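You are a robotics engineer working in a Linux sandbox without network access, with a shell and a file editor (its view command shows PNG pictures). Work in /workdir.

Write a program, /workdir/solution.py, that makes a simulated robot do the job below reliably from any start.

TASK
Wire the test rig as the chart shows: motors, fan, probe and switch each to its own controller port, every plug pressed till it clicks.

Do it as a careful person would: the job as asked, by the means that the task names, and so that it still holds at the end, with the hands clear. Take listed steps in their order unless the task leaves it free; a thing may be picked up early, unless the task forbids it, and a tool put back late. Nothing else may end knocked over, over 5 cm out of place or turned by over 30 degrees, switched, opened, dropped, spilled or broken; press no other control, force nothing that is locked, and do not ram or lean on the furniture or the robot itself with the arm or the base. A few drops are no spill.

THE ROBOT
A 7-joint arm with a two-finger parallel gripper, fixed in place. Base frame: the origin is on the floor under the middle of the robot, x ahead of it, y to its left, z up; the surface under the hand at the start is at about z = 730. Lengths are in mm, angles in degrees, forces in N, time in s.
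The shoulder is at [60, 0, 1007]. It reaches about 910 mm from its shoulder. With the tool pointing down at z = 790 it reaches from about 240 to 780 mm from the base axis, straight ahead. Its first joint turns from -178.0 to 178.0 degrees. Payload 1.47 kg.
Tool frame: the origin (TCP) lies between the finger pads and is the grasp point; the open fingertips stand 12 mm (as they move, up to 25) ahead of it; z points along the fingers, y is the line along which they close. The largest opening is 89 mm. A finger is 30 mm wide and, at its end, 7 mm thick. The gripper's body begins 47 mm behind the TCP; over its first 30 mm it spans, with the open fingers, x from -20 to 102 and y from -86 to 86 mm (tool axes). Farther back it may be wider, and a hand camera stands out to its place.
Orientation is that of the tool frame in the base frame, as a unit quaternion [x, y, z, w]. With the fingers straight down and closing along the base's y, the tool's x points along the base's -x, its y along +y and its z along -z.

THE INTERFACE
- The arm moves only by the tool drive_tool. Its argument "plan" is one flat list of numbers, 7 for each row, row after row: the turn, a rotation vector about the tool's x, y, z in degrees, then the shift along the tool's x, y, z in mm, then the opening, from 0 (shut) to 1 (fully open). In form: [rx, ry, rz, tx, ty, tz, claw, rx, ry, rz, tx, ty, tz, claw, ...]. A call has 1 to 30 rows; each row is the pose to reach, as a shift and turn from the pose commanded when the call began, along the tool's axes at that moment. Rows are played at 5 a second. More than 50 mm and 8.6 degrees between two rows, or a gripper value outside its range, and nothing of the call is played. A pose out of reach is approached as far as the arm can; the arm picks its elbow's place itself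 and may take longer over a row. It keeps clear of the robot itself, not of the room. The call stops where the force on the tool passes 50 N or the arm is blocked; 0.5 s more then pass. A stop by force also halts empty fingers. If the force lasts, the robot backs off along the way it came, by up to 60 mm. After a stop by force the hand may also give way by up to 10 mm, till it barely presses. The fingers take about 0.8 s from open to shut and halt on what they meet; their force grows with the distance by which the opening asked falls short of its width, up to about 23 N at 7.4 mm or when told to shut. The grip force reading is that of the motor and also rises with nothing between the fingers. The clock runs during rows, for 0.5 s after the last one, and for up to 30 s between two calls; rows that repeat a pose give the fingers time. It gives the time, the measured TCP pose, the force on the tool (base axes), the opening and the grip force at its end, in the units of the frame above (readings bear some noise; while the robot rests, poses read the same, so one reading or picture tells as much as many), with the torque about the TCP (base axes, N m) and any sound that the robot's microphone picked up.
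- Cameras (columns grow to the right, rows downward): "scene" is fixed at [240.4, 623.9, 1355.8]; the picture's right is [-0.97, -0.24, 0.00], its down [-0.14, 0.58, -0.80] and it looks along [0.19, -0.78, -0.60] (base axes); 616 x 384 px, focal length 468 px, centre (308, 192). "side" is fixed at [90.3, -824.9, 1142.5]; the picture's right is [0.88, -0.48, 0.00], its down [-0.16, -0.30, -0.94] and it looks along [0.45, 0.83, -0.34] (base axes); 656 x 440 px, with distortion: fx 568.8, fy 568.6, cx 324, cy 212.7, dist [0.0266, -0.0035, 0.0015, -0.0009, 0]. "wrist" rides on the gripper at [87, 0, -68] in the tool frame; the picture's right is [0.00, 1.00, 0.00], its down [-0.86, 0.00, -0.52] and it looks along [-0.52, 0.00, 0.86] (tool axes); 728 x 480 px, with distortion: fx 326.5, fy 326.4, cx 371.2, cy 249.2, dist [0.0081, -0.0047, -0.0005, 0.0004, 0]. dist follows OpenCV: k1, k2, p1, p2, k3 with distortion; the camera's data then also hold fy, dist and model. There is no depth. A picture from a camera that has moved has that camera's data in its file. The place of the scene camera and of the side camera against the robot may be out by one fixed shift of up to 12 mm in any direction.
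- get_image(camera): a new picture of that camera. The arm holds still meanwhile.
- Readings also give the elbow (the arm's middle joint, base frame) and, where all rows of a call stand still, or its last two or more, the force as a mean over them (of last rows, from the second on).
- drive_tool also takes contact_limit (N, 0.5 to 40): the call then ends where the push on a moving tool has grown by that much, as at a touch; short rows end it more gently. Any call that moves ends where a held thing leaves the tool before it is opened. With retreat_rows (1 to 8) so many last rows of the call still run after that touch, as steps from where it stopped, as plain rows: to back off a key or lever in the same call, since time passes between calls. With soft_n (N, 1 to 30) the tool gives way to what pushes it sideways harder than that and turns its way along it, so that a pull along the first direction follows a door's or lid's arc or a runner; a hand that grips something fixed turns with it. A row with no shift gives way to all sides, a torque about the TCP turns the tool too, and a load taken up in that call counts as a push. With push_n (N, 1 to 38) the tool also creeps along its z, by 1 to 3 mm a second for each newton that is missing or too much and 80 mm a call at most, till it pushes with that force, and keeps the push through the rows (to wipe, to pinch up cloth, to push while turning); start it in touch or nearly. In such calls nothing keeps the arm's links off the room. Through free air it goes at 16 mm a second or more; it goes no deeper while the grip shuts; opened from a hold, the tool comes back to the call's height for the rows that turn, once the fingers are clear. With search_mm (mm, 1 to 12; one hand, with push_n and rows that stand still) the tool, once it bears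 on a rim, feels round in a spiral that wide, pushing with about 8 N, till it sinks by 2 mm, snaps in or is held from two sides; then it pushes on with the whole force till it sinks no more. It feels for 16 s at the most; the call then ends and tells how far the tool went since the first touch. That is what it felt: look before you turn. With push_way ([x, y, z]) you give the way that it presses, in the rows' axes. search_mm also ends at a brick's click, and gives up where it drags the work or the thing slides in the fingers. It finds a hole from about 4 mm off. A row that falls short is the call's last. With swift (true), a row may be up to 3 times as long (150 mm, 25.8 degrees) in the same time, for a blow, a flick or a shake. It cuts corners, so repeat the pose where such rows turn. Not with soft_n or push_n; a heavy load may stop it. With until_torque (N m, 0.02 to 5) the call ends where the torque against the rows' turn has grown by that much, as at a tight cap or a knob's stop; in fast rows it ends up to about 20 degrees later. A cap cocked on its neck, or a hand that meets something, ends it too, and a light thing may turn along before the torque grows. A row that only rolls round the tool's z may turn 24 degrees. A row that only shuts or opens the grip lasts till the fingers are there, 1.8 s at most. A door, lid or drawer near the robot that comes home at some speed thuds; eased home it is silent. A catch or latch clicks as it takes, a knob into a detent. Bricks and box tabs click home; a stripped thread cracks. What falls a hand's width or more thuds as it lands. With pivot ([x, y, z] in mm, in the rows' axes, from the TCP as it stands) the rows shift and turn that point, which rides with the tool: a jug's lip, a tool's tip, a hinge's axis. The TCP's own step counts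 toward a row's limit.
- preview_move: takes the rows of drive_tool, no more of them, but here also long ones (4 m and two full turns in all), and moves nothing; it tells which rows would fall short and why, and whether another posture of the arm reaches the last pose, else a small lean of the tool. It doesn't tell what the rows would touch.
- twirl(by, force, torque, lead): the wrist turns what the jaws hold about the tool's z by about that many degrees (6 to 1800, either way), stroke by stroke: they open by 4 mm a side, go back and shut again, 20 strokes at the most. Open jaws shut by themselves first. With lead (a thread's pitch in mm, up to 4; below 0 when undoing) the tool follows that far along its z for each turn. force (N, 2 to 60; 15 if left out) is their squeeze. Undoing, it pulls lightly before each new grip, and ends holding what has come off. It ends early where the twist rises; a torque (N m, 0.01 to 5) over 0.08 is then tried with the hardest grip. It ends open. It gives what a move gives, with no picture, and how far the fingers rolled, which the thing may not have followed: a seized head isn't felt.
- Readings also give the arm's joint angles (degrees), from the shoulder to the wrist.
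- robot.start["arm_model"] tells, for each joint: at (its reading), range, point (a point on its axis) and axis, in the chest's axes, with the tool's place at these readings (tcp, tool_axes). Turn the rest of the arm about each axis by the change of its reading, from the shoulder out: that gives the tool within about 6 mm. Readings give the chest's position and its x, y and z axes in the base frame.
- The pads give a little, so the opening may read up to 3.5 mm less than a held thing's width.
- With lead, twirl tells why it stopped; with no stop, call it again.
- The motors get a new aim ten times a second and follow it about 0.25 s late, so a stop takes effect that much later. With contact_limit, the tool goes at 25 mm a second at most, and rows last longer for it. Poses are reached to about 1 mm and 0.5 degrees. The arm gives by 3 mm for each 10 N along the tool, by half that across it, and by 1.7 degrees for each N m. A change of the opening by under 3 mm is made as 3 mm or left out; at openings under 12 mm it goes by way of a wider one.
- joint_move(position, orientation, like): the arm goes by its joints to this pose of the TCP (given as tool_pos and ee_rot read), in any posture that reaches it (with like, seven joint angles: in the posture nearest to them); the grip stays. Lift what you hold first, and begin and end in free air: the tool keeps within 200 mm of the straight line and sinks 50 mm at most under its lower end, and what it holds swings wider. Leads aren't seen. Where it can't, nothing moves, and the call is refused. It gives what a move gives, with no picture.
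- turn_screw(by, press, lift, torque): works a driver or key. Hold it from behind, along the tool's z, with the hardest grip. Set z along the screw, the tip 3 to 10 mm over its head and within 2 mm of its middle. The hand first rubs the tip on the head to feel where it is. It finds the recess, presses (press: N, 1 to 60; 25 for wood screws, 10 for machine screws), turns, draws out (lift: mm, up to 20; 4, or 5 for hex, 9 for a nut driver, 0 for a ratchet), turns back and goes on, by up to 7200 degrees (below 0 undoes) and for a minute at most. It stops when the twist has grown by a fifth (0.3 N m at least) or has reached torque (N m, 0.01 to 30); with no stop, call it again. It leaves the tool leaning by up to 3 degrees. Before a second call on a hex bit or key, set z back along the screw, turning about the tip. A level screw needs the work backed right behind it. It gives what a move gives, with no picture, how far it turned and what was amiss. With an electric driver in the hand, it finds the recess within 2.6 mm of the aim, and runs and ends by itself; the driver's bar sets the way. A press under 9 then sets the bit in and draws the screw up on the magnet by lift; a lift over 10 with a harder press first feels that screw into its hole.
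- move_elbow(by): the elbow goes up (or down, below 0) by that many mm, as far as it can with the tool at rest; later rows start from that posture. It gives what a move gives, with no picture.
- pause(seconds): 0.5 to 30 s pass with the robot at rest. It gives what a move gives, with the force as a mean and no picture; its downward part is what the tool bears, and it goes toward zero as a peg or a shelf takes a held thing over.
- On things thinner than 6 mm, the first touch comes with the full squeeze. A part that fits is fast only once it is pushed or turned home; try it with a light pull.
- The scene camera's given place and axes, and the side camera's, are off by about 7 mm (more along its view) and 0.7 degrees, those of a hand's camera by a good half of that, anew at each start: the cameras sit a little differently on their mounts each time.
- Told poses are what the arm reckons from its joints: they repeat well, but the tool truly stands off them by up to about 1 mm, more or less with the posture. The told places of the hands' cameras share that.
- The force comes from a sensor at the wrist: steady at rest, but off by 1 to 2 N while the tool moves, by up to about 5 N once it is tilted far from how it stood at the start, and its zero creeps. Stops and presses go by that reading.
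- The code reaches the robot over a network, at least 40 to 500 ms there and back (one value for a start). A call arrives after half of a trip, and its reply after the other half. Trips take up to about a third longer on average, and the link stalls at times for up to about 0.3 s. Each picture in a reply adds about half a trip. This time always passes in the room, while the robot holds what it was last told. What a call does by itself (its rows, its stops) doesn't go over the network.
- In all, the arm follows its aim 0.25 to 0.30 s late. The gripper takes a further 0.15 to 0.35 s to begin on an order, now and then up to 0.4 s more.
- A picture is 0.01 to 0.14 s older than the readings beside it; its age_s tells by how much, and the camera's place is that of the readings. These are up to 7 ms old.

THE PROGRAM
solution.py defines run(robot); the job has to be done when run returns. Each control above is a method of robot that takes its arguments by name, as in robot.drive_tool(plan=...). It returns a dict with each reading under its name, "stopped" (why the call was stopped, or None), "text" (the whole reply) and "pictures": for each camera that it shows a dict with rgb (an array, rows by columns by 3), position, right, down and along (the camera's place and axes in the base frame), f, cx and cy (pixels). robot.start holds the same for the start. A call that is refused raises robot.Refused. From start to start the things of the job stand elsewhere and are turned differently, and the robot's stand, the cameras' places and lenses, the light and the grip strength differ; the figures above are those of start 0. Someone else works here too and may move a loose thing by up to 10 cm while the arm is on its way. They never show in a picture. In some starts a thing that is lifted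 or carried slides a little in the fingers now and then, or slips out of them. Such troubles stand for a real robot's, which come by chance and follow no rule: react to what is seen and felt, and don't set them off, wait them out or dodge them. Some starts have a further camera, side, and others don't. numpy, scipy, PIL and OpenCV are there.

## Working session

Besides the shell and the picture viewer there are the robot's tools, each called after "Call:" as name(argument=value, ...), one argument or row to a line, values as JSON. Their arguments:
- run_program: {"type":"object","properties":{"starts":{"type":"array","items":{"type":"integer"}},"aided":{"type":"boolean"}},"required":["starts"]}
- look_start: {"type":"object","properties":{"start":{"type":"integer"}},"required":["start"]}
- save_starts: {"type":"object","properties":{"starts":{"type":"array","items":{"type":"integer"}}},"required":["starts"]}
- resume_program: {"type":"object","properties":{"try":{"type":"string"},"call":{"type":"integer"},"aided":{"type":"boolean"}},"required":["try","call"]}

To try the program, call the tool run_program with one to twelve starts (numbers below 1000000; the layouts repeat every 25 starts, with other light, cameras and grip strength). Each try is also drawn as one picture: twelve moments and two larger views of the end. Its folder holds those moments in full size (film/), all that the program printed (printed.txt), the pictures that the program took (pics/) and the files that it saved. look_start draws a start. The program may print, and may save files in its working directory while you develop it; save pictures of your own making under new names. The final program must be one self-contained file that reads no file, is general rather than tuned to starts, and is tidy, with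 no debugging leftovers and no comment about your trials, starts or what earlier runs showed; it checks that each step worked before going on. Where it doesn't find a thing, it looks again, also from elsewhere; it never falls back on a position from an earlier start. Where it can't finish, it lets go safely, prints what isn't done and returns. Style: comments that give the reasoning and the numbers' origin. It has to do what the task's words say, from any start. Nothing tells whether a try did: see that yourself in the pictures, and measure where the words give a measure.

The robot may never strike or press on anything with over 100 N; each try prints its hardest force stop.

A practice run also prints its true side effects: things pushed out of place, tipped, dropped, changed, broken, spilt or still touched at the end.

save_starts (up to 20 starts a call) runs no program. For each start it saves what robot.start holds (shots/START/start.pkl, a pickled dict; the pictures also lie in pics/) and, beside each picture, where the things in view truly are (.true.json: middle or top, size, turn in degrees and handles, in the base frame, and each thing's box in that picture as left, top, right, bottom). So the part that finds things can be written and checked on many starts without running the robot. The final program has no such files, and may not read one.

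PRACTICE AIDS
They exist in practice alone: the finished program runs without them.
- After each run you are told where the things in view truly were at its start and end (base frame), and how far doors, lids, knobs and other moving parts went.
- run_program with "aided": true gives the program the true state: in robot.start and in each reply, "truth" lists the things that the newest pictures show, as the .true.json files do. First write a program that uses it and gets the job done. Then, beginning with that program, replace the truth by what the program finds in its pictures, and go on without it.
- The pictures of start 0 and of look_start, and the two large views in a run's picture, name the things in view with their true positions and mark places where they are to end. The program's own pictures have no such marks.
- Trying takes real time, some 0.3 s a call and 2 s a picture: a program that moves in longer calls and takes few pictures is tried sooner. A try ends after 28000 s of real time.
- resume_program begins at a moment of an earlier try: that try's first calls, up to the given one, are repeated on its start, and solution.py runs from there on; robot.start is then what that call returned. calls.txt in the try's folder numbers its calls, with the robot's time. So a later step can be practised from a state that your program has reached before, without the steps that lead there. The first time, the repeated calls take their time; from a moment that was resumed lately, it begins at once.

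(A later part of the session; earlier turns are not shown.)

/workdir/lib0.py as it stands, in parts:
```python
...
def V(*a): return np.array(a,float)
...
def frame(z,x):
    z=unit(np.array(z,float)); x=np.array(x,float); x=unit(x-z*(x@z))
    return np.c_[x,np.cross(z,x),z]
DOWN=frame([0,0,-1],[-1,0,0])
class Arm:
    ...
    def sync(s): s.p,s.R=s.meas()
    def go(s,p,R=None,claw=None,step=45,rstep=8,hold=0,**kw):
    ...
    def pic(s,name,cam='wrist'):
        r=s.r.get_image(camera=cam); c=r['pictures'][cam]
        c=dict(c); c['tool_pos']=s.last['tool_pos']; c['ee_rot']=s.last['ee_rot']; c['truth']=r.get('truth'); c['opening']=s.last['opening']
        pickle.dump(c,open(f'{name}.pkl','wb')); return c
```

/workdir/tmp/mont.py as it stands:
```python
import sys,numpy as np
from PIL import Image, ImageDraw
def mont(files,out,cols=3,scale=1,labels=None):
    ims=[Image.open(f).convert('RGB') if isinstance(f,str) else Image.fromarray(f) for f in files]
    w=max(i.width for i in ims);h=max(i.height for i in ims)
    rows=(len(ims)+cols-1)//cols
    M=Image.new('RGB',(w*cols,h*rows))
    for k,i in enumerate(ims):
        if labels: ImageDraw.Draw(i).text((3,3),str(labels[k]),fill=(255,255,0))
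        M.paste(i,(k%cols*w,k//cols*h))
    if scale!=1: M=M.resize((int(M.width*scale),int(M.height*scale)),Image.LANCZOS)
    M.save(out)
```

View /workdir/tmp/a.png

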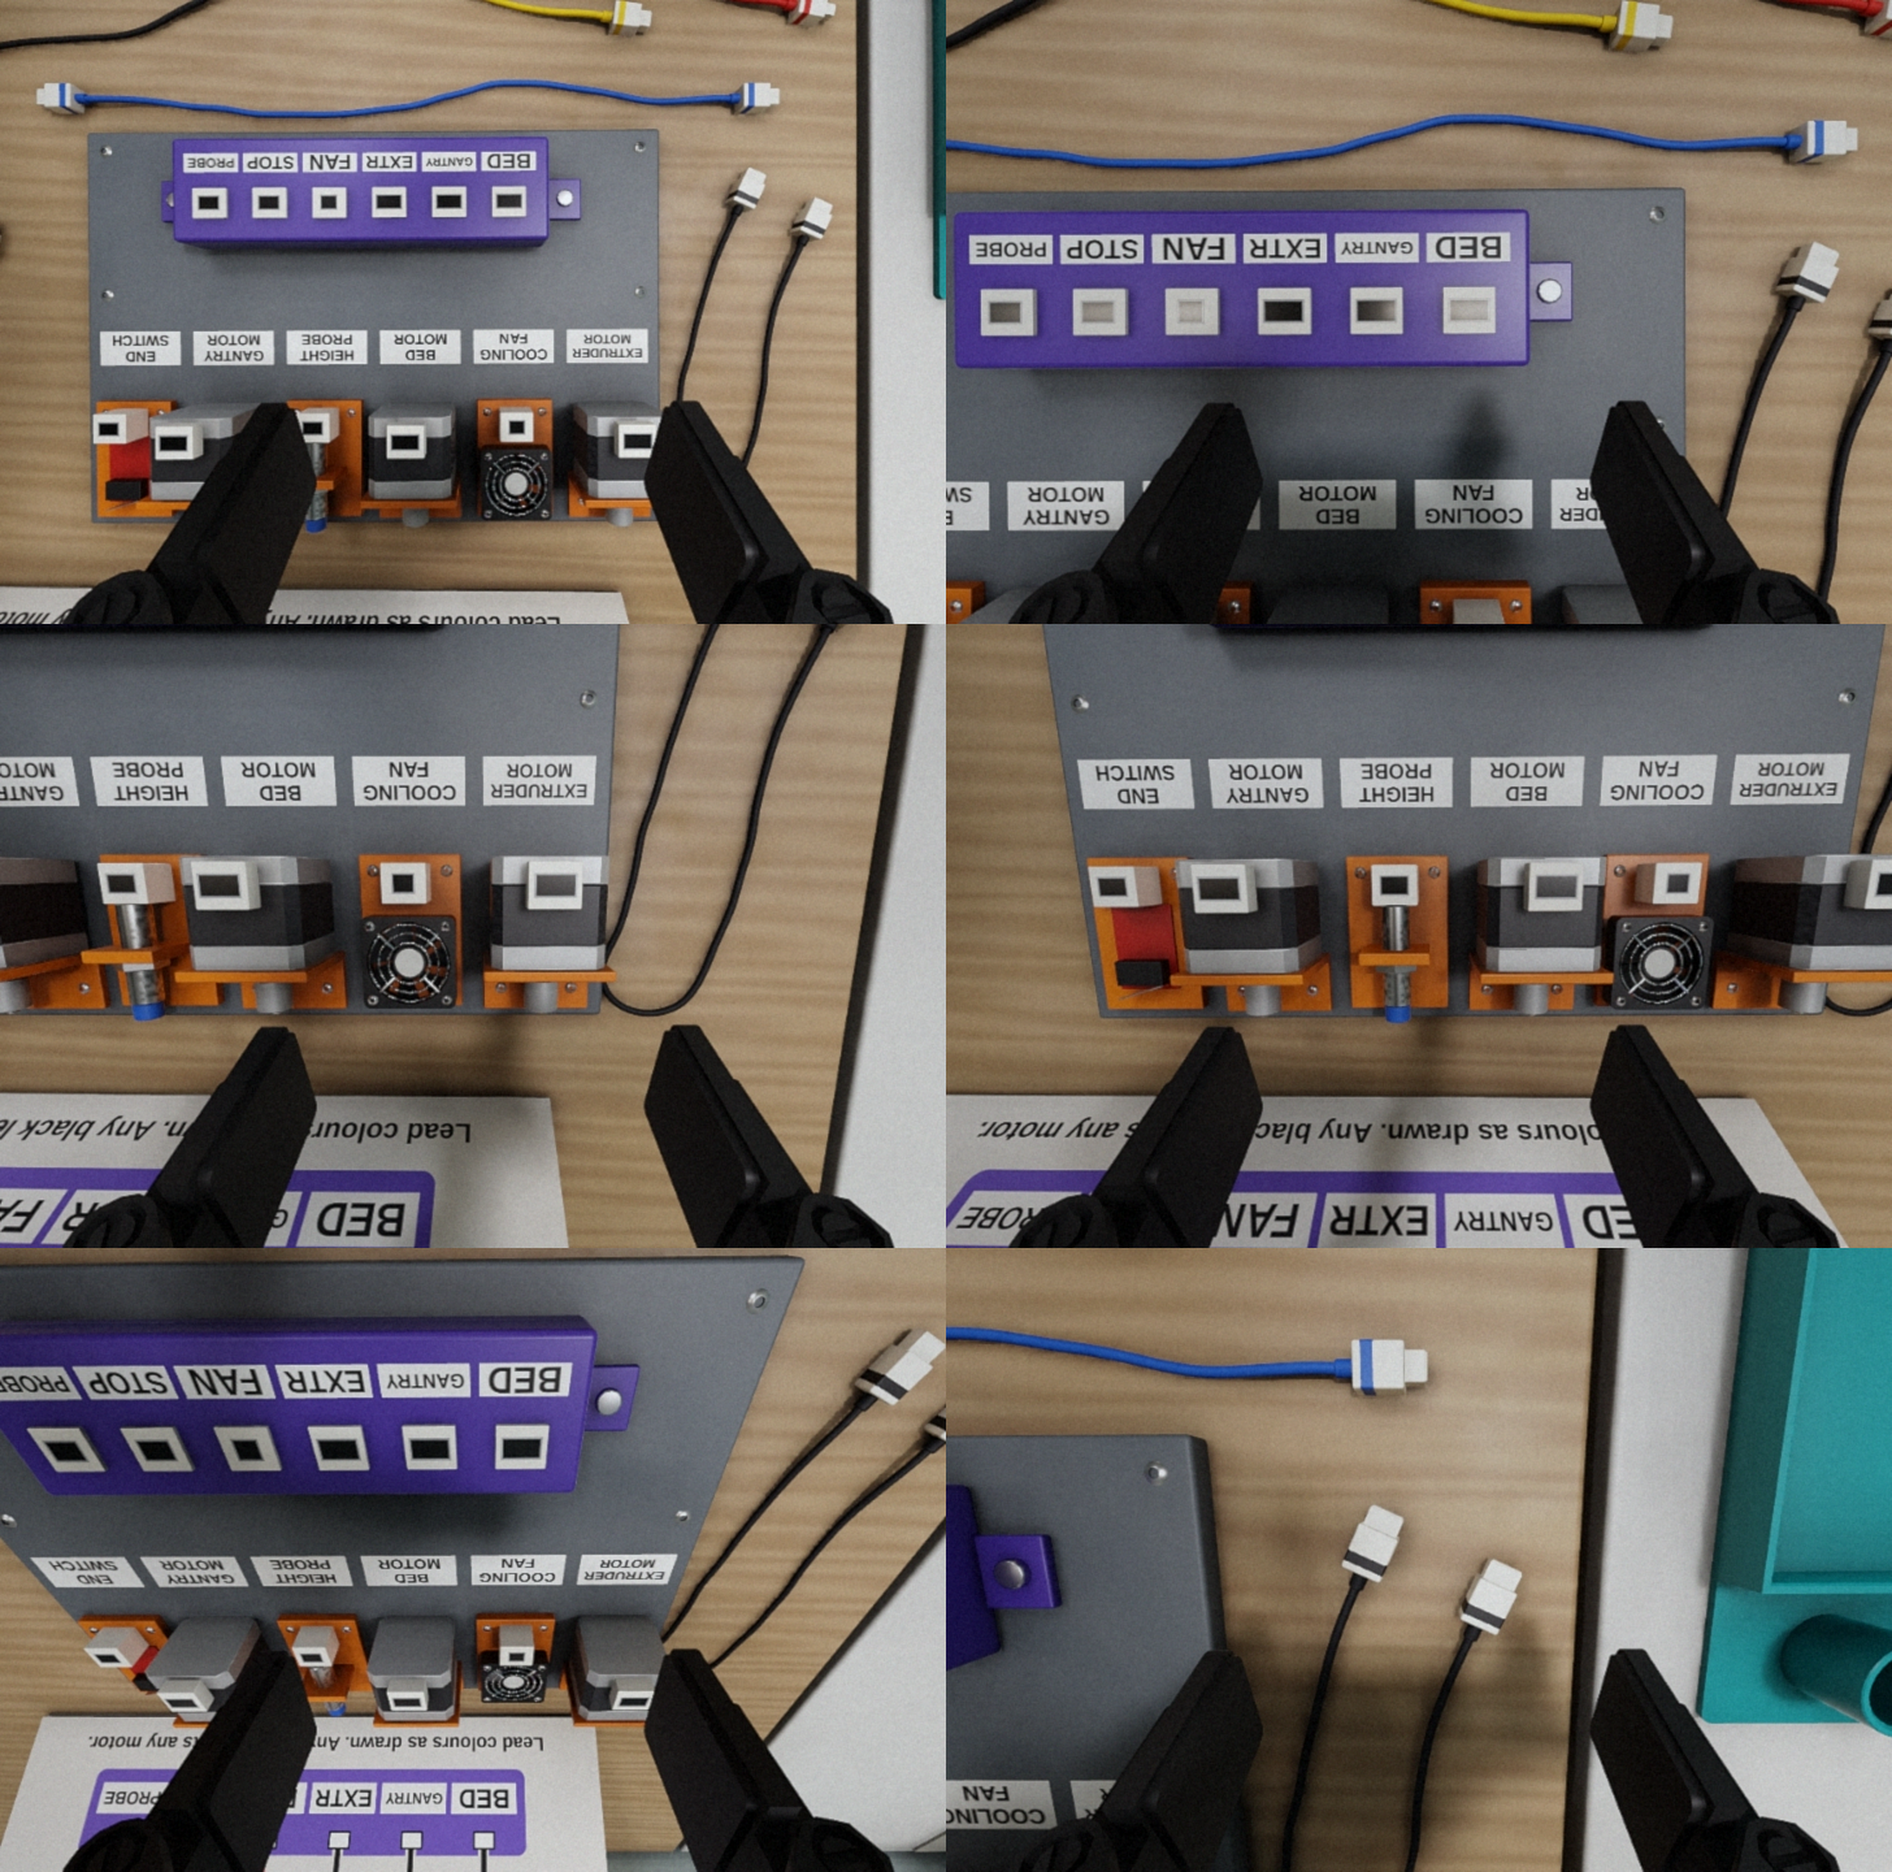

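View /workdir/tmp/b.png

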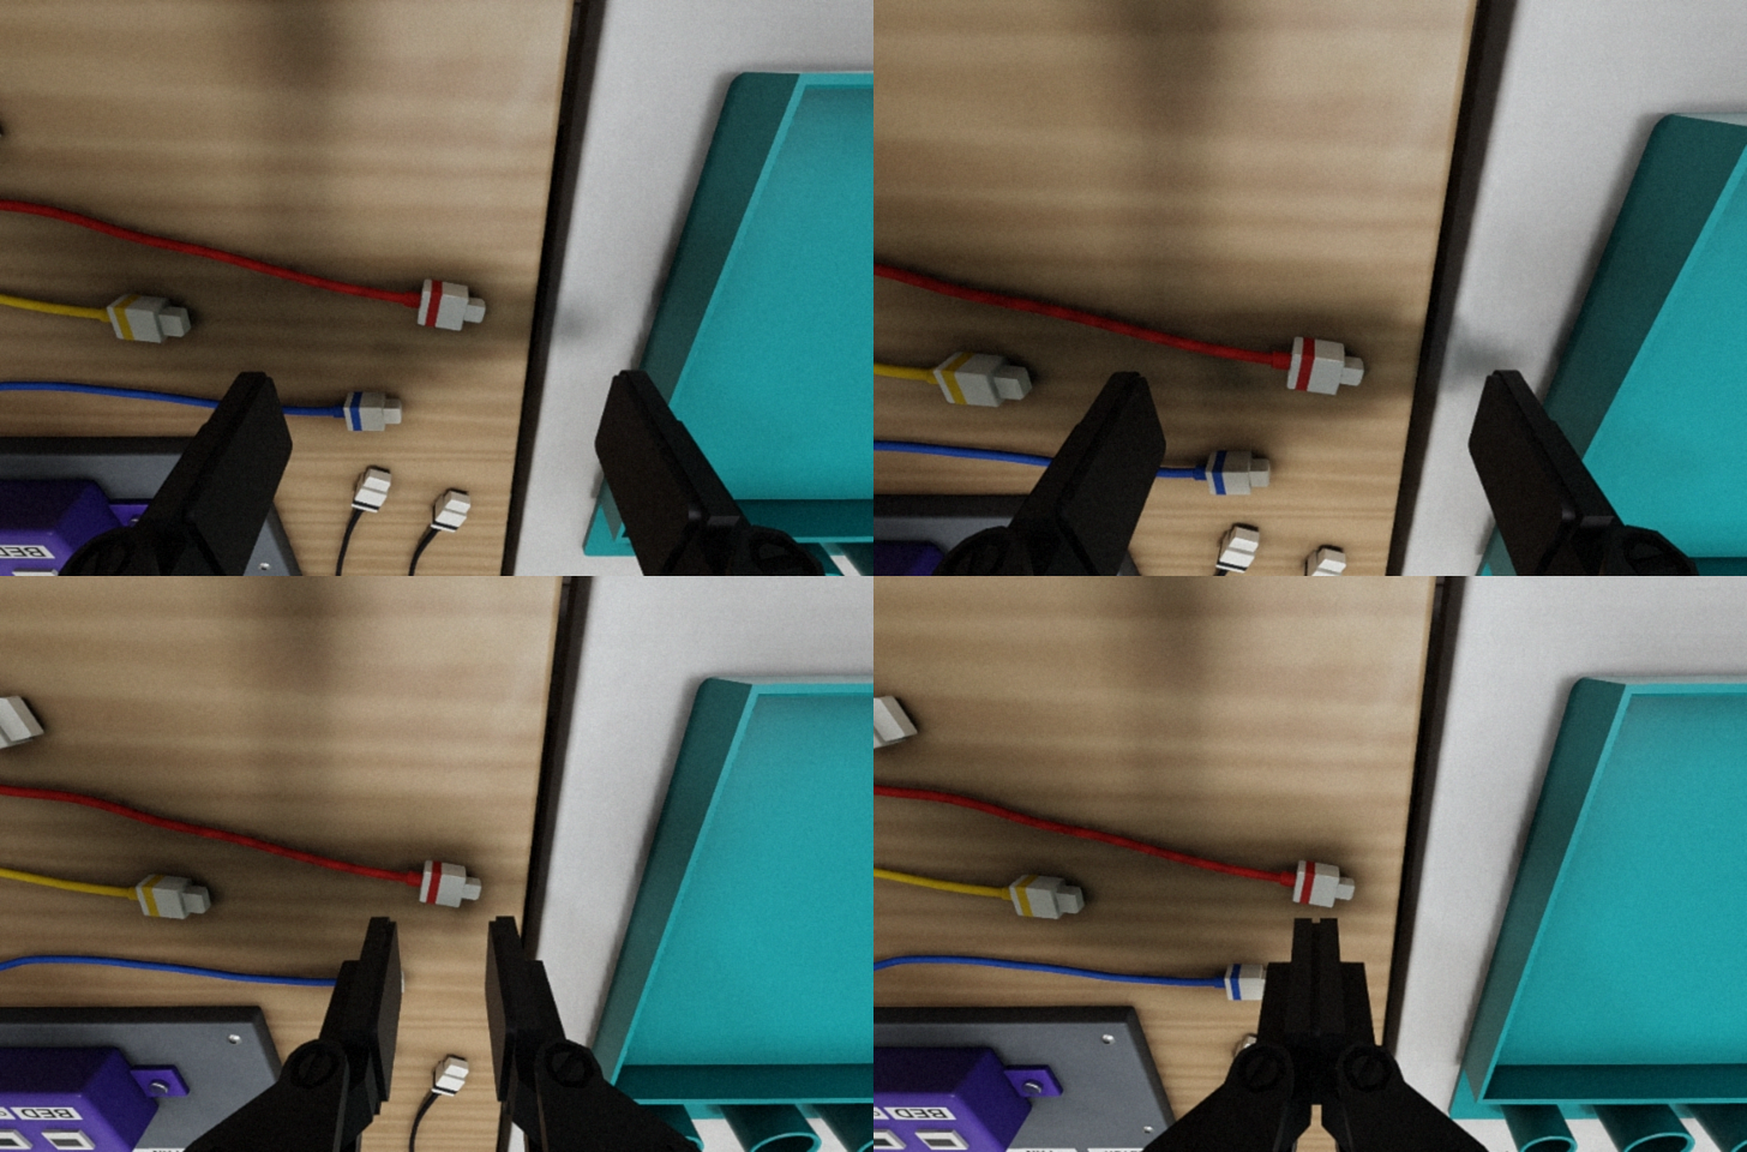

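```bash
cd /workdir/tmp; cat > cam.py <<'E'
import numpy as np,cv2,pickle,glob
from mont import *
def load(run,n): return pickle.load(open(glob.glob(f'/workdir/runs/{run}*/{n}.pkl')[0],'rb'))
def K(c): return np.array([[c['f'],0,c['cx']],[0,c.get('fy',c['f']),c['cy']],[0,0,1]])
def Rc(c): return np.c_[c['right'],c['down'],c['along']]
def proj(c,P):
    q=(np.atleast_2d(P)-c['position'])@Rc(c)
    return cv2.projectPoints(q,np.zeros(3),np.zeros(3),K(c),np.array(c.get('dist',np.zeros(5)),float))[0][:,0]
def ray(c,uv):
    n=cv2.undistortPoints(np.array(uv,float).reshape(-1,1,2),K(c),np.array(c.get('dist',np.zeros(5)),float))[:,0]
    return np.c_[n,np.ones(len(n))]@Rc(c).T
def onz(c,uv,z):
    r=ray(c,uv); return c['position']+r*((z-c['position'][2])/r[:,2])[:,None]
def ortho(c,x0,x1,y0,y1,z,s):
    X,Y=np.meshgrid(np.arange(x0,x1,1/s),np.arange(y0,y1,1/s),indexing='ij')
    uv=proj(c,np.c_[X.ravel(),Y.ravel(),np.full(X.size,z)]).reshape(*X.shape,2).astype(np.float32)
    return cv2.remap(c['rgb'],uv[...,0],uv[...,1],cv2.INTER_CUBIC)
def tri(obs):
    A=np.zeros((3,3));b=np.zeros(3)
    for c,uv in obs:
        r=ray(c,uv)[0];r/=np.linalg.norm(r);M=np.eye(3)-np.outer(r,r);A+=M;b+=M@c['position']
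    return np.linalg.solve(A,b)
def grid(im,x0,y0,s,d=5):
    im=im.copy()
    for k in range(0,int(im.shape[0]/s)+1):
        if (k+x0)%d==0: im[min(int(k*s),im.shape[0]-1),::4]=(0,255,0)
    for k in range(0,int(im.shape[1]/s)+1):
        if (k+y0)%d==0: im[::4,min(int(k*s),im.shape[1]-1)]=(0,255,0)
    return im
E
python3 -c "
from cam import *
c=load('004','a8');c6=load('004','a6');c2=load('004','a2')
ims=[grid(ortho(c,350,390,175,225,740,10),350,175,10),grid(ortho(c6,410,450,140,190,740,10),410,140,10),grid(ortho(c6,465,505,135,185,740,10),465,135,10)]
ims+=[cv2.resize(c['rgb'][270:350,30:130],None,fx=5,fy=5,interpolation=cv2.INTER_CUBIC),cv2.resize(c['rgb'][270:350,320:420],None,fx=5,fy=5,interpolation=cv2.INTER_CUBIC),cv2.resize(c2['rgb'][200:280,240:340],None,fx=5,fy=5,interpolation=cv2.INTER_CUBIC)]
mont(ims,'a.png',3)
A={i:load('004',f'a{i}') for i in range(1,7)}
def P(i,u,v):
    ox=(i-1)%2*946.4; oy=(i-1)//2*624
    return A[i],[(u-ox)/1.3-.1,(v-oy)/1.3-.1]
for n,o in dict(bed=[P(1,509,201),P(2,1469,310),P(5,522,1447)],extr=[P(1,389,202),P(2,1284,310),P(5,340,1449)],probe=[P(1,209,202),P(2,1008,312),P(5,66,1449)],
 fan=[P(1,516,427),P(3,402,883),P(4,1678,883),P(5,516,1657)],bedm=[P(1,405,442),P(3,219,885),P(4,1556,886),P(5,405,1699)],hp=[P(1,314,428),P(3,118,883),P(4,1393,885),P(5,311,1657)],sw=[P(1,108,429),P(4,1111,887),P(5,104,1647)],
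 scr=[P(1,640,147),P(2,1657,213),P(5,758,1300),P(6,1157,1472)],lab=[P(1,473,331),P(3,352,757),P(4,1604,756),P(5,474,1556)],clab=[P(1,536,170),P(2,1510,261),P(5,569,1395)],
 ).items():
    X=tri(o);print(n,X.round(1),[np.round(proj(c,X)[0]-uv,1).tolist() for c,uv in o])
"
```

```text
bed [495.3  14.3 769.5] [[-0.1, 0.8], [0.3, -1.7], [-0.2, 0.7]]
extr [495.8 -50.6 770. ] [[-0.1, 0.4], [1.3, -0.8], [-1.0, 0.5]]
probe [ 496.2 -147.6  770. ] [[-0.2, 0.7], [1.4, -1.8], [-0.3, 1.0]]
fan [617.4  18.4 765.8] [[-0.2, -1.0], [1.5, -0.5], [-1.4, 0.9], [-0.2, 1.1]]
bedm [617.9 -38.1 792.3] [[-0.6, -1.8], [2.6, -0.5], [-1.9, 1.3], [0.4, 1.9]]
hp [618.2 -94.2 765.2] [[-1.8, -0.9], [3.6, -0.3], [0.8, 1.0], [-0.6, 1.1]]
sw [ 620.2 -214.2  756.1] [[0.1, -2.2], [0.2, 2.2], [0.4, 0.5]]
scr [455.5  94.  743.7] [[-0.7, 0.6], [-0.3, 0.6], [0.6, 2.6], [-0.4, -3.9]]
lab [564.6  -5.3 743.7] [[0.4, -1.3], [1.8, -0.5], [-0.2, 1.8], [-2.0, 1.0]]
clab [477.9  29.  768. ] [[-0.2, 0.6], [0.2, -1.3], [0.1, 0.5]]
```

View /workdir/tmp/a.png

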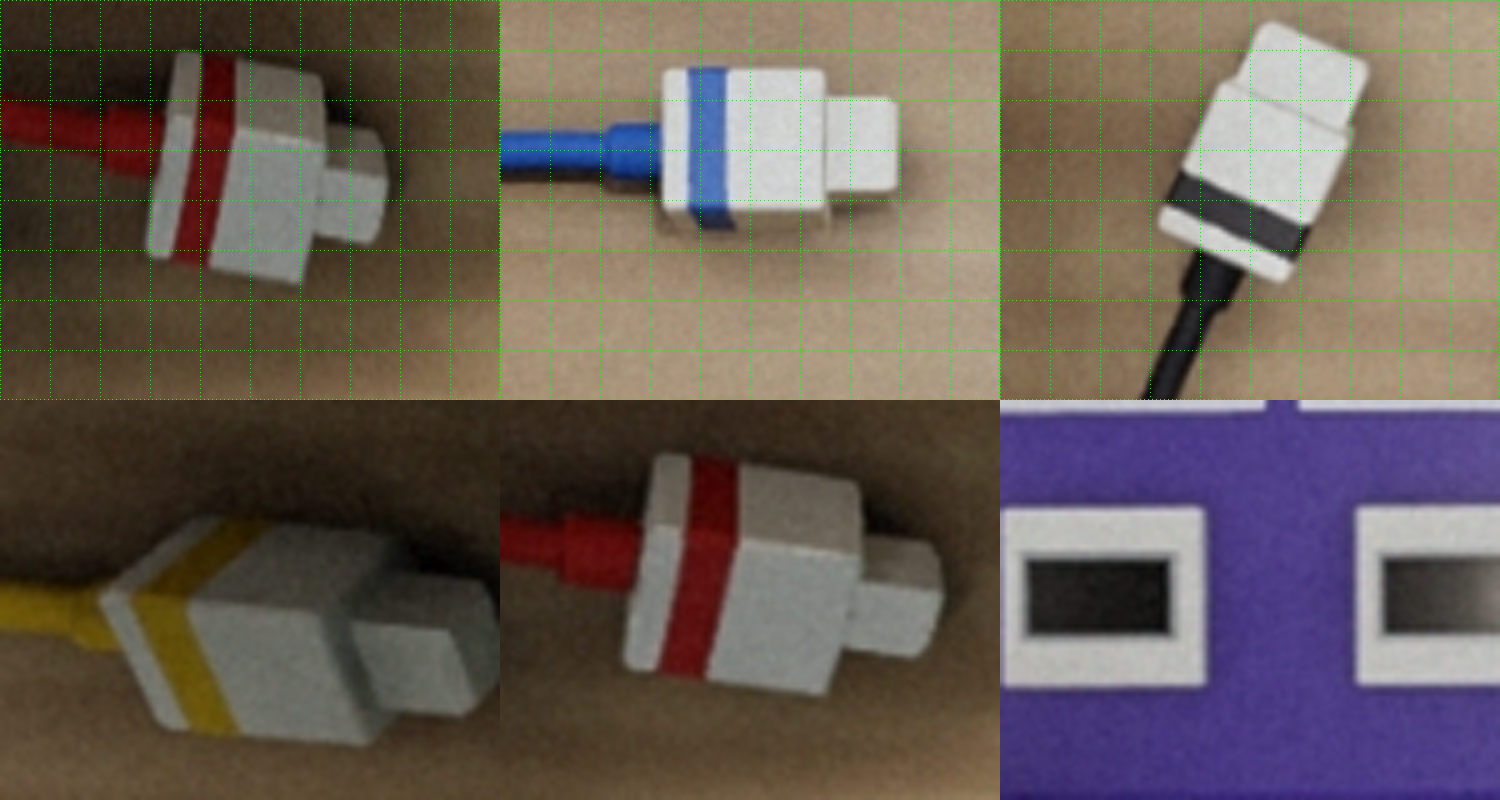

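```bash
cd /workdir; cat > kin.py <<'E'
class Kin:
    def __init__(s,start):
        m=start['arm_model']; c=np.array(start['chest position'],float); C=np.array(start['chest axes'],float).T
        s.q0=np.array(m['at'],float); s.lim=np.array(m['range'],float)
        s.pt=np.array(m['point'])@C.T+c; s.ax=np.array(m['axis'])@C.T; s.ax/=np.linalg.norm(s.ax,axis=1)[:,None]
        s.tcp=C@np.array(m['tcp'])+c; s.R0=Rot.from_matrix(C@np.array(m['tool_axes']).T).as_matrix()
        s.Kx=[np.array([[0,-a[2],a[1]],[a[2],0,-a[0]],[-a[1],a[0],0]]) for a in s.ax]
        s.K2=[k@k for k in s.Kx]
    def fk(s,q):
        R=np.eye(3);t=np.zeros(3);P=np.zeros((7,3));A=np.zeros((7,3))
        d=np.radians(q-s.q0)
        for i in range(7):
            P[i]=R@s.pt[i]+t;A[i]=R@s.ax[i]
            R=R@(np.eye(3)+np.sin(d[i])*s.Kx[i]+(1-np.cos(d[i]))*s.K2[i]); t=P[i]-R@s.pt[i]
        return R@s.tcp+t,R@s.R0,P,A
    def ik(s,p,R,q,it=40,margin=4,pull=0.3):
        q=np.array(q,float);lo=s.lim[:,0]+margin;hi=s.lim[:,1]-margin
        mid=s.lim.mean(1);half=(s.lim[:,1]-s.lim[:,0])/2
        for k in range(it):
            tp,tR,P,A=s.fk(q)
            e=np.r_[(p-tp)/300,cv2.Rodrigues(R@tR.T)[0].ravel()]
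            J=np.r_[np.cross(A,tp-P).T/300,A.T]
            free=np.ones(7)
            g=-(((q-mid)/half)**5)*pull*(k<it-6)
            for _ in range(2):
                Jf=J*free; Ji=Jf.T@np.linalg.inv(Jf@Jf.T+1e-4*np.eye(6))
                dq=Ji@e+(np.eye(7)-Ji@Jf)@(g*free)
                free=free*~(((q<=lo)&(dq<0))|((q>=hi)&(dq>0)))
            dq*=min(1,0.4/max(np.abs(dq).max(),1e-9))
            q=np.clip(q+np.degrees(dq),lo,hi)
        tp,tR,P,A=s.fk(q)
        return q,np.linalg.norm(p-tp)+300*np.linalg.norm(cv2.Rodrigues(R@tR.T)[0]),P
def grip_frame(d,u,a):
    a=np.radians(a); d=np.array(d,float);u=np.array(u,float)
    return frame(np.sin(a)*d-np.cos(a)*u,np.cos(a)*d+np.sin(a)*u)
E
cat lib0.py kin.py > tmp/k.py; cat >> tmp/k.py <<'E'
st=pickle.load(open('/workdir/shots/0/start.pkl','rb'));K=Kin(st)
np.set_printoptions(suppress=True,linewidth=200)
def best(p,R,show=2):
    out=[]
    for q5 in (-150,-60,60,150):
      for q7 in (-110,110):
        q,e,P=K.ik(p,R,[np.degrees(np.arctan2(p[1],p[0])),20,0,90,q5,60,q7],it=60)
        if e<1 and q[5]>0 and not any(np.abs(q-o[0]).max()<25 for o in out): out.append((q,P))
    return ' | '.join(f"{q.round().astype(int).tolist()} w{P[4][2]:.0f} e{P[3][2]:.0f}" for q,P in out[:show])
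if __name__=='__main__':
  for d in (90,-90,60,-60,120,-120,0):
    for xy in ((250,0),(350,100*np.sign(d)),(350,-100*np.sign(d)),(450,250*np.sign(d))):
        R=grip_frame([np.cos(np.radians(d)),np.sin(np.radians(d)),0],[0,0,1],70)
        print(d,xy,best(V(*xy,755),R))
  for xy in ((450,-150),(450,0),(450,150),(580,0),(700,-200),(700,0),(700,200)):
    print('ins',xy,best(V(*xy,800),grip_frame([0,0,-1],[-1,0,0],70)))
E
python3 tmp/k.py
```

```text
90 (250, 0) [29, 73, -66, 144, 71, 127, 153] w903 e1071 | [-125, 59, 55, 153, -15, 59, -129] w884 e1132
90 (350, np.int64(100)) [-95, 63, 58, 151, 6, 36, -130] w885 e1116
90 (350, np.int64(-100)) [12, 76, -67, 117, 73, 132, 166] w909 e1057 | [-107, 65, 56, 125, -6, 71, -128] w883 e1105
90 (450, np.int64(250)) [-33, 44, 41, 131, 75, 45, -161] w907 e1190 | [13, 35, -6, 131, 93, 72, -164] w908 e1219
-90 (250, 0) [148, -83, -111, 143, -73, 136, -150] w901 e1026 | [125, 59, -56, 153, 15, 59, 129] w884 e1132
-90 (350, np.int64(-100)) [95, 63, -58, 151, -5, 36, 129] w884 e1113
-90 (350, np.int64(100)) [-12, 76, 67, 117, -72, 132, -166] w909 e1058 | [104, 61, -54, 125, 2, 70, 131] w887 e1120
-90 (450, np.int64(-250)) [-28, 37, 22, 131, -98, 81, 163] w908 e1212 | [33, 44, -41, 131, -75, 45, 161] w907 e1190
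60 (250, 0) [-146, 52, 51, 168, -6, 41, -137] w891 e1161 | [20, -67, -132, 166, -35, 48, -115] w870 e1090
60 (350, np.int64(100)) [105, 111, -26, 167, -133, 130, -95] w845 e859 | [64, 70, -61, 168, 135, 131, -160] w907 e1085
60 (350, np.int64(-100)) [-124, 57, 56, 146, 12, 45, -135] w890 e1140
60 (450, np.int64(250)) [118, 105, -55, 153, -163, 99, -95] w846 e903 | [99, -110, -127, 134, -149, 11, 20] w772 e878
-60 (250, 0) [-11, 54, 60, 160, -79, 112, -161] w907 e1158 | [147, 52, -50, 168, 7, 41, 136] w891 e1159
-60 (350, np.int64(-100)) [-64, 70, 61, 168, -135, 131, 160] w907 e1085 | [-105, 111, 26, 167, 133, 130, 95] w845 e859
-60 (350, np.int64(100)) [120, 53, -54, 145, -20, 46, 141] w895 e1160
-60 (450, np.int64(-250)) [60, 74, -63, 137, -139, 17, -129] w884 e1065 | [-79, 48, 54, 151, -150, 91, 149] w901 e1178
120 (250, 0) [39, 78, -68, 131, 60, 126, 146] w898 e1049 | [-105, 68, 59, 138, -24, 79, -125] w880 e1092
120 (350, np.int64(100)) [-77, 67, 58, 130, -7, 64, -125] w880 e1097 | [48, 73, -66, 122, 76, 130, 169] w910 e1072
120 (350, np.int64(-100)) [17, 82, -69, 100, 59, 133, 154] w903 e1028 | [-91, 75, 60, 106, -20, 96, -127] w882 e1056
120 (450, np.int64(250)) [-44, 69, 55, 112, 11, 56, -124] w879 e1084 | [-20, 50, 30, 110, 42, 67, -145] w898 e1159
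-120 (250, 0) [138, -84, -110, 130, -61, 132, -142] w896 e1018 | [104, 67, -59, 138, 23, 78, 126] w881 e1097
-120 (350, np.int64(-100)) [-49, 73, 66, 122, -76, 130, -169] w910 e1072 | [73, 61, -55, 131, 0, 64, 130] w886 e1120
-120 (350, np.int64(100)) [-17, 82, 68, 100, -59, 133, -154] w903 e1029 | [90, 74, -59, 106, 19, 95, 128] w884 e1063
-120 (450, np.int64(-250)) [20, 50, -30, 110, -42, 67, 145] w898 e1159 | [44, 69, -55, 112, -11, 56, 124] w879 e1084
0 (250, 0) 
0 (350, np.int64(0)) [-46, -73, 147, 172, -128, 38, -103] w855 e1049 | [46, -73, -147, 172, 128, 38, 103] w855 e1049
0 (350, np.int64(0)) [-46, -73, 147, 172, -128, 38, -103] w855 e1049 | [46, -73, -147, 172, 128, 38, 103] w855 e1049
0 (450, np.int64(0)) [105, 77, -50, 162, -153, 55, -106] w859 e1041 | [-106, 77, 50, 162, 153, 55, 106] w859 e1041
ins (450, -150) [63, -55, -96, 147, -85, 41, -149] w1010 e1169 | [-12, 3, -5, 152, 46, 8, 119] w1019 e1297
ins (450, 0) [82, -21, -94, 154, -76, 16, -124] w1018 e1278 | [-82, -28, 93, 153, 81, 22, 121] w1018 e1264
ins (450, 150) [12, 3, 5, 152, -46, 8, -119] w1019 e1297 | [116, 51, -83, 147, 83, 37, 149] w1010 e1185
ins (580, 0) [-64, 36, 62, 129, -72, 28, -130] w1015 e1228 | [64, 37, -62, 129, 72, 29, 129] w1015 e1227
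ins (700, -200) [-70, 72, 73, 91, -78, 54, -161] w1007 e1083 | [12, 47, -38, 93, 55, 38, 127] w1016 e1177
ins (700, 0) [-50, 56, 61, 101, -73, 44, -138] w1013 e1148 | [50, 56, -60, 101, 72, 43, 138] w1013 e1151
ins (700, 200) [-18, 51, 46, 92, -63, 43, -124] w1018 e1163 | [70, 72, -73, 91, 78, 54, 161] w1007 e1083
```

```bash
cd /workdir; cat >> lib0.py <<'E'
    def jm(s,p,R,like=None):
        kw={} if like is None else dict(like=[float(v) for v in like])
        s.last=s.r.joint_move(position=[float(v) for v in p],orientation=Rot.from_matrix(R).as_quat().tolist(),**kw)
        s.sync(); print('jm',np.round(p,1),'err',(s.p-p).round(1),'q',s.last['joint angles'],s.last['stopped'],s.last['time'])
RCT=np.c_[[0,1,0],[-0.8558,0,-0.5173],[-0.5173,0,0.8558]]
def view_pose(target,dist,az,tilt):
    h=V(np.cos(np.radians(az)),np.sin(np.radians(az)),0); t=np.radians(tilt)
    al=V(0,0,-1)*np.cos(t)+h*np.sin(t); dn=h*np.cos(t)+V(0,0,1)*np.sin(t)
    R=Rot.from_matrix(np.c_[np.cross(dn,al),dn,al]@RCT.T).as_matrix()
    return V(*target)-al*dist-R@V(87,0,-68),R
E
cat > e2.py <<'E'
def run(robot):
    A=Arm(robot)
    A.go([400,0,1000],DOWN,claw=0.18,hold=3)
    k=0
    for t,d,az,ti in [((560,-45,750),260,0,0),((560,-45,750),230,0,30),((600,20,770),180,0,15),((600,-120,770),180,0,15),((500,-10,770),160,0,20),((500,-110,770),160,0,20),
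        ((560,-45,750),250,-45,25),((560,-45,750),270,-90,25),((560,-45,750),270,-135,30),((560,-45,750),270,-170,31)]:
        A.go(*view_pose(t,d,az,ti)); A.pic(f'a{k}'); k+=1
    A.go([450,0,900],frame([0,0,-1],[0,1,0]))
    A.go([320,130,770])
    A.go([320,130,745],contact_limit=3,step=2); print(A.last['text'])
    A.go([320,130,900])
    R=grip_frame([0.19,0.98,0],[0,0,1],70)
    A.jm([350,230,850],R,[-60,50,50,140,50,40,-150])
    A.go([350,230,780],R); A.pic('b0')
    A.go([350,230,745],contact_limit=3,step=2); print(A.last['text'])
    A.pic('b1');A.pic('b2','scene');A.pic('b3','side')
E
cat lib0.py kin.py e2.py > solution.py
```

```text
(no output)
```

Call:
run_program(
  starts=[0],
)

```text
start 0: the program crashed; ended at 38 s after 26 calls; force stops 0; side effects: none; picture: runs/005_start0/film.png
truly, at the start (base frame, mm): black motor lead middle [600.0, 149.0, 732.0]; motor lead plug middle [503.0, 201.0, 735.0], turned -115.0 degrees; motor lead plug middle [485.0, 161.0, 735.0], turned -115.0 degrees; red fan lead middle [331.0, -7.0, 734.0]; fan lead plug middle [372.0, 200.0, 735.0], turned 169.0 degrees; fan lead plug middle [290.0, -214.0, 735.0], turned -10.0 degrees; black motor lead middle [354.0, -152.0, 733.0]; motor lead plug middle [312.0, 55.0, 735.0], turned -169.0 degrees; motor lead plug middle [400.0, -357.0, 735.0], turned 12.0 degrees; blue probe lead middle [425.0, -45.0, 732.0]; probe lead plug middle [427.0, 166.0, 735.0], turned 180.0 degrees; probe lead plug middle [424.0, -257.0, 735.0], turned 0.0 degrees; black motor lead middle [614.0, -358.0, 732.0]; motor lead plug middle [512.0, -310.0, 735.0], turned -104.0 degrees; motor lead plug middle [501.0, -353.0, 735.0], turned -104.0 degrees; yellow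 switch lead middle [339.0, -120.0, 732.0]
truly, at the end (base frame, mm): black motor lead middle [600.0, 149.0, 732.0]; motor lead plug middle [503.0, 201.0, 735.0], turned -115.0 degrees; motor lead plug middle [485.0, 161.0, 735.0], turned -115.0 degrees; red fan lead middle [331.0, -7.0, 734.0]; fan lead plug middle [372.0, 200.0, 735.0], turned 169.0 degrees; fan lead plug middle [290.0, -214.0, 735.0], turned -10.0 degrees; black motor lead middle [354.0, -152.0, 733.0]; motor lead plug middle [312.0, 55.0, 735.0], turned -169.0 degrees; motor lead plug middle [400.0, -357.0, 735.0], turned 12.0 degrees; blue probe lead middle [425.0, -45.0, 732.0]; probe lead plug middle [427.0, 166.0, 735.0], turned 180.0 degrees; probe lead plug middle [424.0, -257.0, 735.0], turned 0.0 degrees; black motor lead middle [614.0, -358.0, 732.0]; motor lead plug middle [512.0, -310.0, 735.0], turned -104.0 degrees; motor lead plug middle [501.0, -353.0, 735.0], turned -104.0 degrees; yellow switch lead middle [339.0, -120.0, 732.0]
] err [0.6 0.5 0.4] 0.19 F [0.1, -0.1, -0.8] op 16.6 0.1 q [117.4, -18.8, -115.8, 114.1, -12.7, 58.2, -83.1]
go [594.9 -10.1 914.1] err [0.6 0.3 0.1] 0.27 F [-0.1, -0.1, -0.2] op 16.6 0.1 q [133.9, -22.1, -129.5, 106.7, -18.9, 59.6, -33.0]
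go [611.4 -35.9 913.2] err [0.4 0.5 0.5] 0.34 F [0.1, 0.1, -0.2] op 16.6 0.0 q [139.4, -24.2, -137.2, 101.4, -18.1, 61.7, -1.5]
go [450.   0. 900.] err [0.8 0.1 0.7] 0.16 F [0.1, 0.0, -0.3] op 16.6 0.0 q [128.6, 15.6, -130.0, 138.9, 14.9, 52.2, -101.8]
go [320. 130. 770.] err [ 0.6  0.  -0.2] 0.14 F [0.2, -0.2, -0.4] op 16.6 0.0 q [146.5, 15.6, -112.0, 163.5, 33.7, 26.7, -87.1]
STOP stopped in row 10: the force on the tool changed by as much as was asked; the commanded pose now lies on the row's line, as far along as the tool got
go [320. 130. 745.] err [ 1.2  0.7 10.3] 0.33 F [0.4, -0.1, -0.3] op 14.0 1.7 q [137.9, 9.7, -104.6, 163.8, 27.3, 21.1, -82.5]
time: 35.8
tool_pos: [321.2, 130.7, 755.3]
ee_rot: [0.708, 0.707, -0.002, -0.002]
contact_force: [0.4, -0.1, -0.3]
moment: [0.01, 0.06, -0.01]
opening: 14.0
grasp_force: 1.7
joint angles: [137.9, 9.7, -104.6, 163.8, 27.3, 21.1, -82.5]
elbow: [67.0, 62.1, 1297.9]
joints allow a turn about the tool's z of: [130.0, -100.0]
chest position: [0.0, 0.1, 1007.0]
chest axes: [[1.0, 0.0, 0.0], [0.0, 1.0, 0.0], [0.0, 0.0, 1.0]]
stopped in row 10: the force on the tool changed by as much as was asked; the commanded pose now lies on the row's line, as far along as the tool got
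go [320. 130. 900.] err [-1.4 -1.3 -0.6] 0.65 F [0.1, -0.3, -0.4] op 15.8 0.0 q [165.2, 41.3, -139.9, 156.5, 29.2, 60.5, -87.6]
Traceback (most recent call last):
  File "solution.py", line 92, in run
    A.jm([350,230,850],R,[-60,50,50,140,50,40,-150])
    ~~~~^^^^^^^^^^^^^^^^^^^^^^^^^^^^^^^^^^^^^^^^^^^^
  File "solution.py", line 37, in jm
    s.last=s.r.joint_move(position=[float(v) for v in p],orientation=Rot.from_matrix(R).as_quat().tolist(),**kw)
           ~~~~~~~~~~~~~~^^^^^^^^^^^^^^^^^^^^^^^^^^^^^^^^^^^^^^^^^^^^^^^^^^^^^^^^^^^^^^^^^^^^^^^^^^^^^^^^^^^^^^^
Refused: it found no way there; nothing moved
```

```bash
cd /workdir; cat >> lib0.py <<'E'
def rows_to(A,poses):
    return [float(v) for p,R in poses for v in (*Rot.from_matrix(A.R.T@R).as_rotvec(degrees=True),*(A.R.T@(np.array(p,float)-A.p)),A.claw)]
def hd(deg): return V(np.cos(np.radians(deg)),np.sin(np.radians(deg)),0)
UP=V(0,0,1)
E
cat > e3.py <<'E'
def run(robot):
    A=Arm(robot)
    A.go([400,100,900],frame([0,0,-1],[0,1,0]),claw=0.3)
    for d in (90,60,120):
      for xy in ((250,0),(350,-100),(350,100),(350,230),(450,250)):
        for a in (70,):
            R=grip_frame(hd(d),UP,a)
            r=robot.preview_move(plan=rows_to(A,[((*xy,850),grip_frame(hd(d),UP,0)),((*xy,850),R),((*xy,755),R)]))
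            print(d,xy,a,r['text'].replace('\n',' / ')[:500])
    print(r.keys())
    R=grip_frame(hd(90),UP,70)
    A.go([350,200,850],R)
    print(A.last['text'])
    A.go([350,200,780],R)
    A.pic('b2','scene');A.pic('b3','side')
E
cat lib0.py kin.py e3.py > solution.py
```

```text
(no output)
```

Call:
run_program(
  starts=[0],
  aided=true,
)

```text
start 0: the program ran to its end; ended at 14 s after 20 calls; force stops 0; side effects: none; picture: runs/006_start0/film.png
truly, at the start (base frame, mm): black motor lead middle [600.0, 149.0, 732.0]; motor lead plug middle [503.0, 201.0, 735.0], turned -115.0 degrees; motor lead plug middle [485.0, 161.0, 735.0], turned -115.0 degrees; red fan lead middle [331.0, -7.0, 734.0]; fan lead plug middle [372.0, 200.0, 735.0], turned 169.0 degrees; fan lead plug middle [290.0, -214.0, 735.0], turned -10.0 degrees; black motor lead middle [354.0, -152.0, 733.0]; motor lead plug middle [312.0, 55.0, 735.0], turned -169.0 degrees; motor lead plug middle [400.0, -357.0, 735.0], turned 12.0 degrees; blue probe lead middle [425.0, -45.0, 732.0]; probe lead plug middle [427.0, 166.0, 735.0], turned 180.0 degrees; probe lead plug middle [424.0, -257.0, 735.0], turned 0.0 degrees; black motor lead middle [614.0, -358.0, 732.0]; motor lead plug middle [512.0, -310.0, 735.0], turned -104.0 degrees; motor lead plug middle [501.0, -353.0, 735.0], turned -104.0 degrees; yellow switch lead middle [339.0, -120.0, 732.0]
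truly, at the end (base frame, mm): black motor lead middle [600.0, 149.0, 732.0]; motor lead plug middle [503.0, 201.0, 735.0], turned -115.0 degrees; motor lead plug middle [485.0, 161.0, 735.0], turned -115.0 degrees; red fan lead middle [331.0, -7.0, 734.0]; fan lead plug middle [372.0, 200.0, 735.0], turned 169.0 degrees; fan lead plug middle [290.0, -214.0, 735.0], turned -10.0 degrees; black motor lead middle [354.0, -152.0, 733.0]; motor lead plug middle [312.0, 55.0, 735.0], turned -169.0 degrees; motor lead plug middle [400.0, -357.0, 735.0], turned 12.0 degrees; blue probe lead middle [425.0, -45.0, 732.0]; probe lead plug middle [427.0, 166.0, 735.0], turned 180.0 degrees; probe lead plug middle [424.0, -257.0, 735.0], turned 0.0 degrees; black motor lead middle [614.0, -358.0, 732.0]; motor lead plug middle [512.0, -310.0, 735.0], turned -104.0 degrees; motor lead plug middle [501.0, -353.0, 735.0], turned -104.0 degrees; yellow switch lead middle [339.0, -120.0, 732.0]
go [400. 100. 900.] err [ 0.3  0.3 -0.3] 0.26 F [0.6, -0.1, -0.4] op 26.3 0.1 q [51.2, -20.3, -33.9, 145.7, -14.2, 52.5, -62.2]
90 (250, 0) 70 every row is in reach
90 (350, -100) 70 every row is in reach
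90 (350, 100) 70 every row is in reach
90 (350, 230) 70 every row is in reach
90 (450, 250) 70 every row is in reach
60 (250, 0) 70 every row is in reach
60 (350, -100) 70 every row is in reach
60 (350, 100) 70 every row is in reach
60 (350, 230) 70 every row is in reach
60 (450, 250) 70 every row is in reach
120 (250, 0) 70 every row is in reach
120 (350, -100) 70 every row is in reach
120 (350, 100) 70 every row is in reach
120 (350, 230) 70 every row is in reach
120 (450, 250) 70 every row is in reach
dict_keys(['stopped', 'text', 'every row is in reach', 'truth', 'pictures'])
go [350. 200. 850.] err [0.  0.8 0. ] 0.21 F [0.9, 1.6, -3.5] op 26.3 0.1 q [87.4, -61.2, -98.9, 162.6, 21.5, 22.8, -120.2]
time: 11.2
tool_pos: [350.0, 200.8, 850.0]
ee_rot: [0.579, 0.58, 0.404, -0.406]
contact_force: [0.9, 1.6, -3.5]
moment: [0.41, 0.05, 0.13]
opening: 26.3
grasp_force: 0.1
joint angles: [87.4, -61.2, -98.9, 162.6, 21.5, 22.8, -120.2]
elbow: [100.0, -262.9, 1140.9]
joints allow a turn about the tool's z of: [330.0, -120.0]
chest position: [0.0, -0.0, 1007.0]
chest axes: [[1.0, 0.0, 0.0], [0.0, 1.0, 0.0001], [0.0, -0.0001, 1.0]]
go [350. 200. 780.] err [ 0.6  0.4 -0.8] 0.24 F [1.0, 1.4, -3.5] op 26.3 0.1 q [97.6, -67.4, -115.4, 157.9, 17.6, 17.7, -129.2]
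```

```bash
cd /workdir; head -c 3000 runs/006*/printed.txt
```

```text
go [400. 100. 900.] err [ 0.3  0.3 -0.3] 0.26 F [0.6, -0.1, -0.4] op 26.3 0.1 q [51.2, -20.3, -33.9, 145.7, -14.2, 52.5, -62.2]
90 (250, 0) 70 every row is in reach
90 (350, -100) 70 every row is in reach
90 (350, 100) 70 every row is in reach
90 (350, 230) 70 every row is in reach
90 (450, 250) 70 every row is in reach
60 (250, 0) 70 every row is in reach
60 (350, -100) 70 every row is in reach
60 (350, 100) 70 every row is in reach
60 (350, 230) 70 every row is in reach
60 (450, 250) 70 every row is in reach
120 (250, 0) 70 every row is in reach
120 (350, -100) 70 every row is in reach
120 (350, 100) 70 every row is in reach
120 (350, 230) 70 every row is in reach
120 (450, 250) 70 every row is in reach
dict_keys(['stopped', 'text', 'every row is in reach', 'truth', 'pictures'])
go [350. 200. 850.] err [0.  0.8 0. ] 0.21 F [0.9, 1.6, -3.5] op 26.3 0.1 q [87.4, -61.2, -98.9, 162.6, 21.5, 22.8, -120.2]
time: 11.2
tool_pos: [350.0, 200.8, 850.0]
ee_rot: [0.579, 0.58, 0.404, -0.406]
contact_force: [0.9, 1.6, -3.5]
moment: [0.41, 0.05, 0.13]
opening: 26.3
grasp_force: 0.1
joint angles: [87.4, -61.2, -98.9, 162.6, 21.5, 22.8, -120.2]
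elbow: [100.0, -262.9, 1140.9]
joints allow a turn about the tool's z of: [330.0, -120.0]
chest position: [0.0, -0.0, 1007.0]
chest axes: [[1.0, 0.0, 0.0], [0.0, 1.0, 0.0001], [0.0, -0.0001, 1.0]]
go [350. 200. 780.] err [ 0.6  0.4 -0.8] 0.24 F [1.0, 1.4, -3.5] op 26.3 0.1 q [97.6, -67.4, -115.4, 157.9, 17.6, 17.7, -129.2]
```

```bash
cd /workdir/tmp; ls ../runs/006*/film; python3 -c "
from cam import *
a=load('006','b2')['rgb'];b=load('006','b3')['rgb']
mont([cv2.resize(a[100:384,150:616],None,fx=2,fy=2),cv2.resize(b[60:360,0:450],None,fx=2,fy=2)],'a.png',2)
from PIL import Image; print(Image.open(glob.glob('../runs/006*/film.png')[0]).size)
"
```

```text
00_0s.png
01_0s.png
02_5s.png
03_5s.png
04_5s.png
05_11s.png
06_11s.png
07_13s.png
08_13s.png
09_13s.png
10_14s.png
11_14s.png
(1280, 1000)
```

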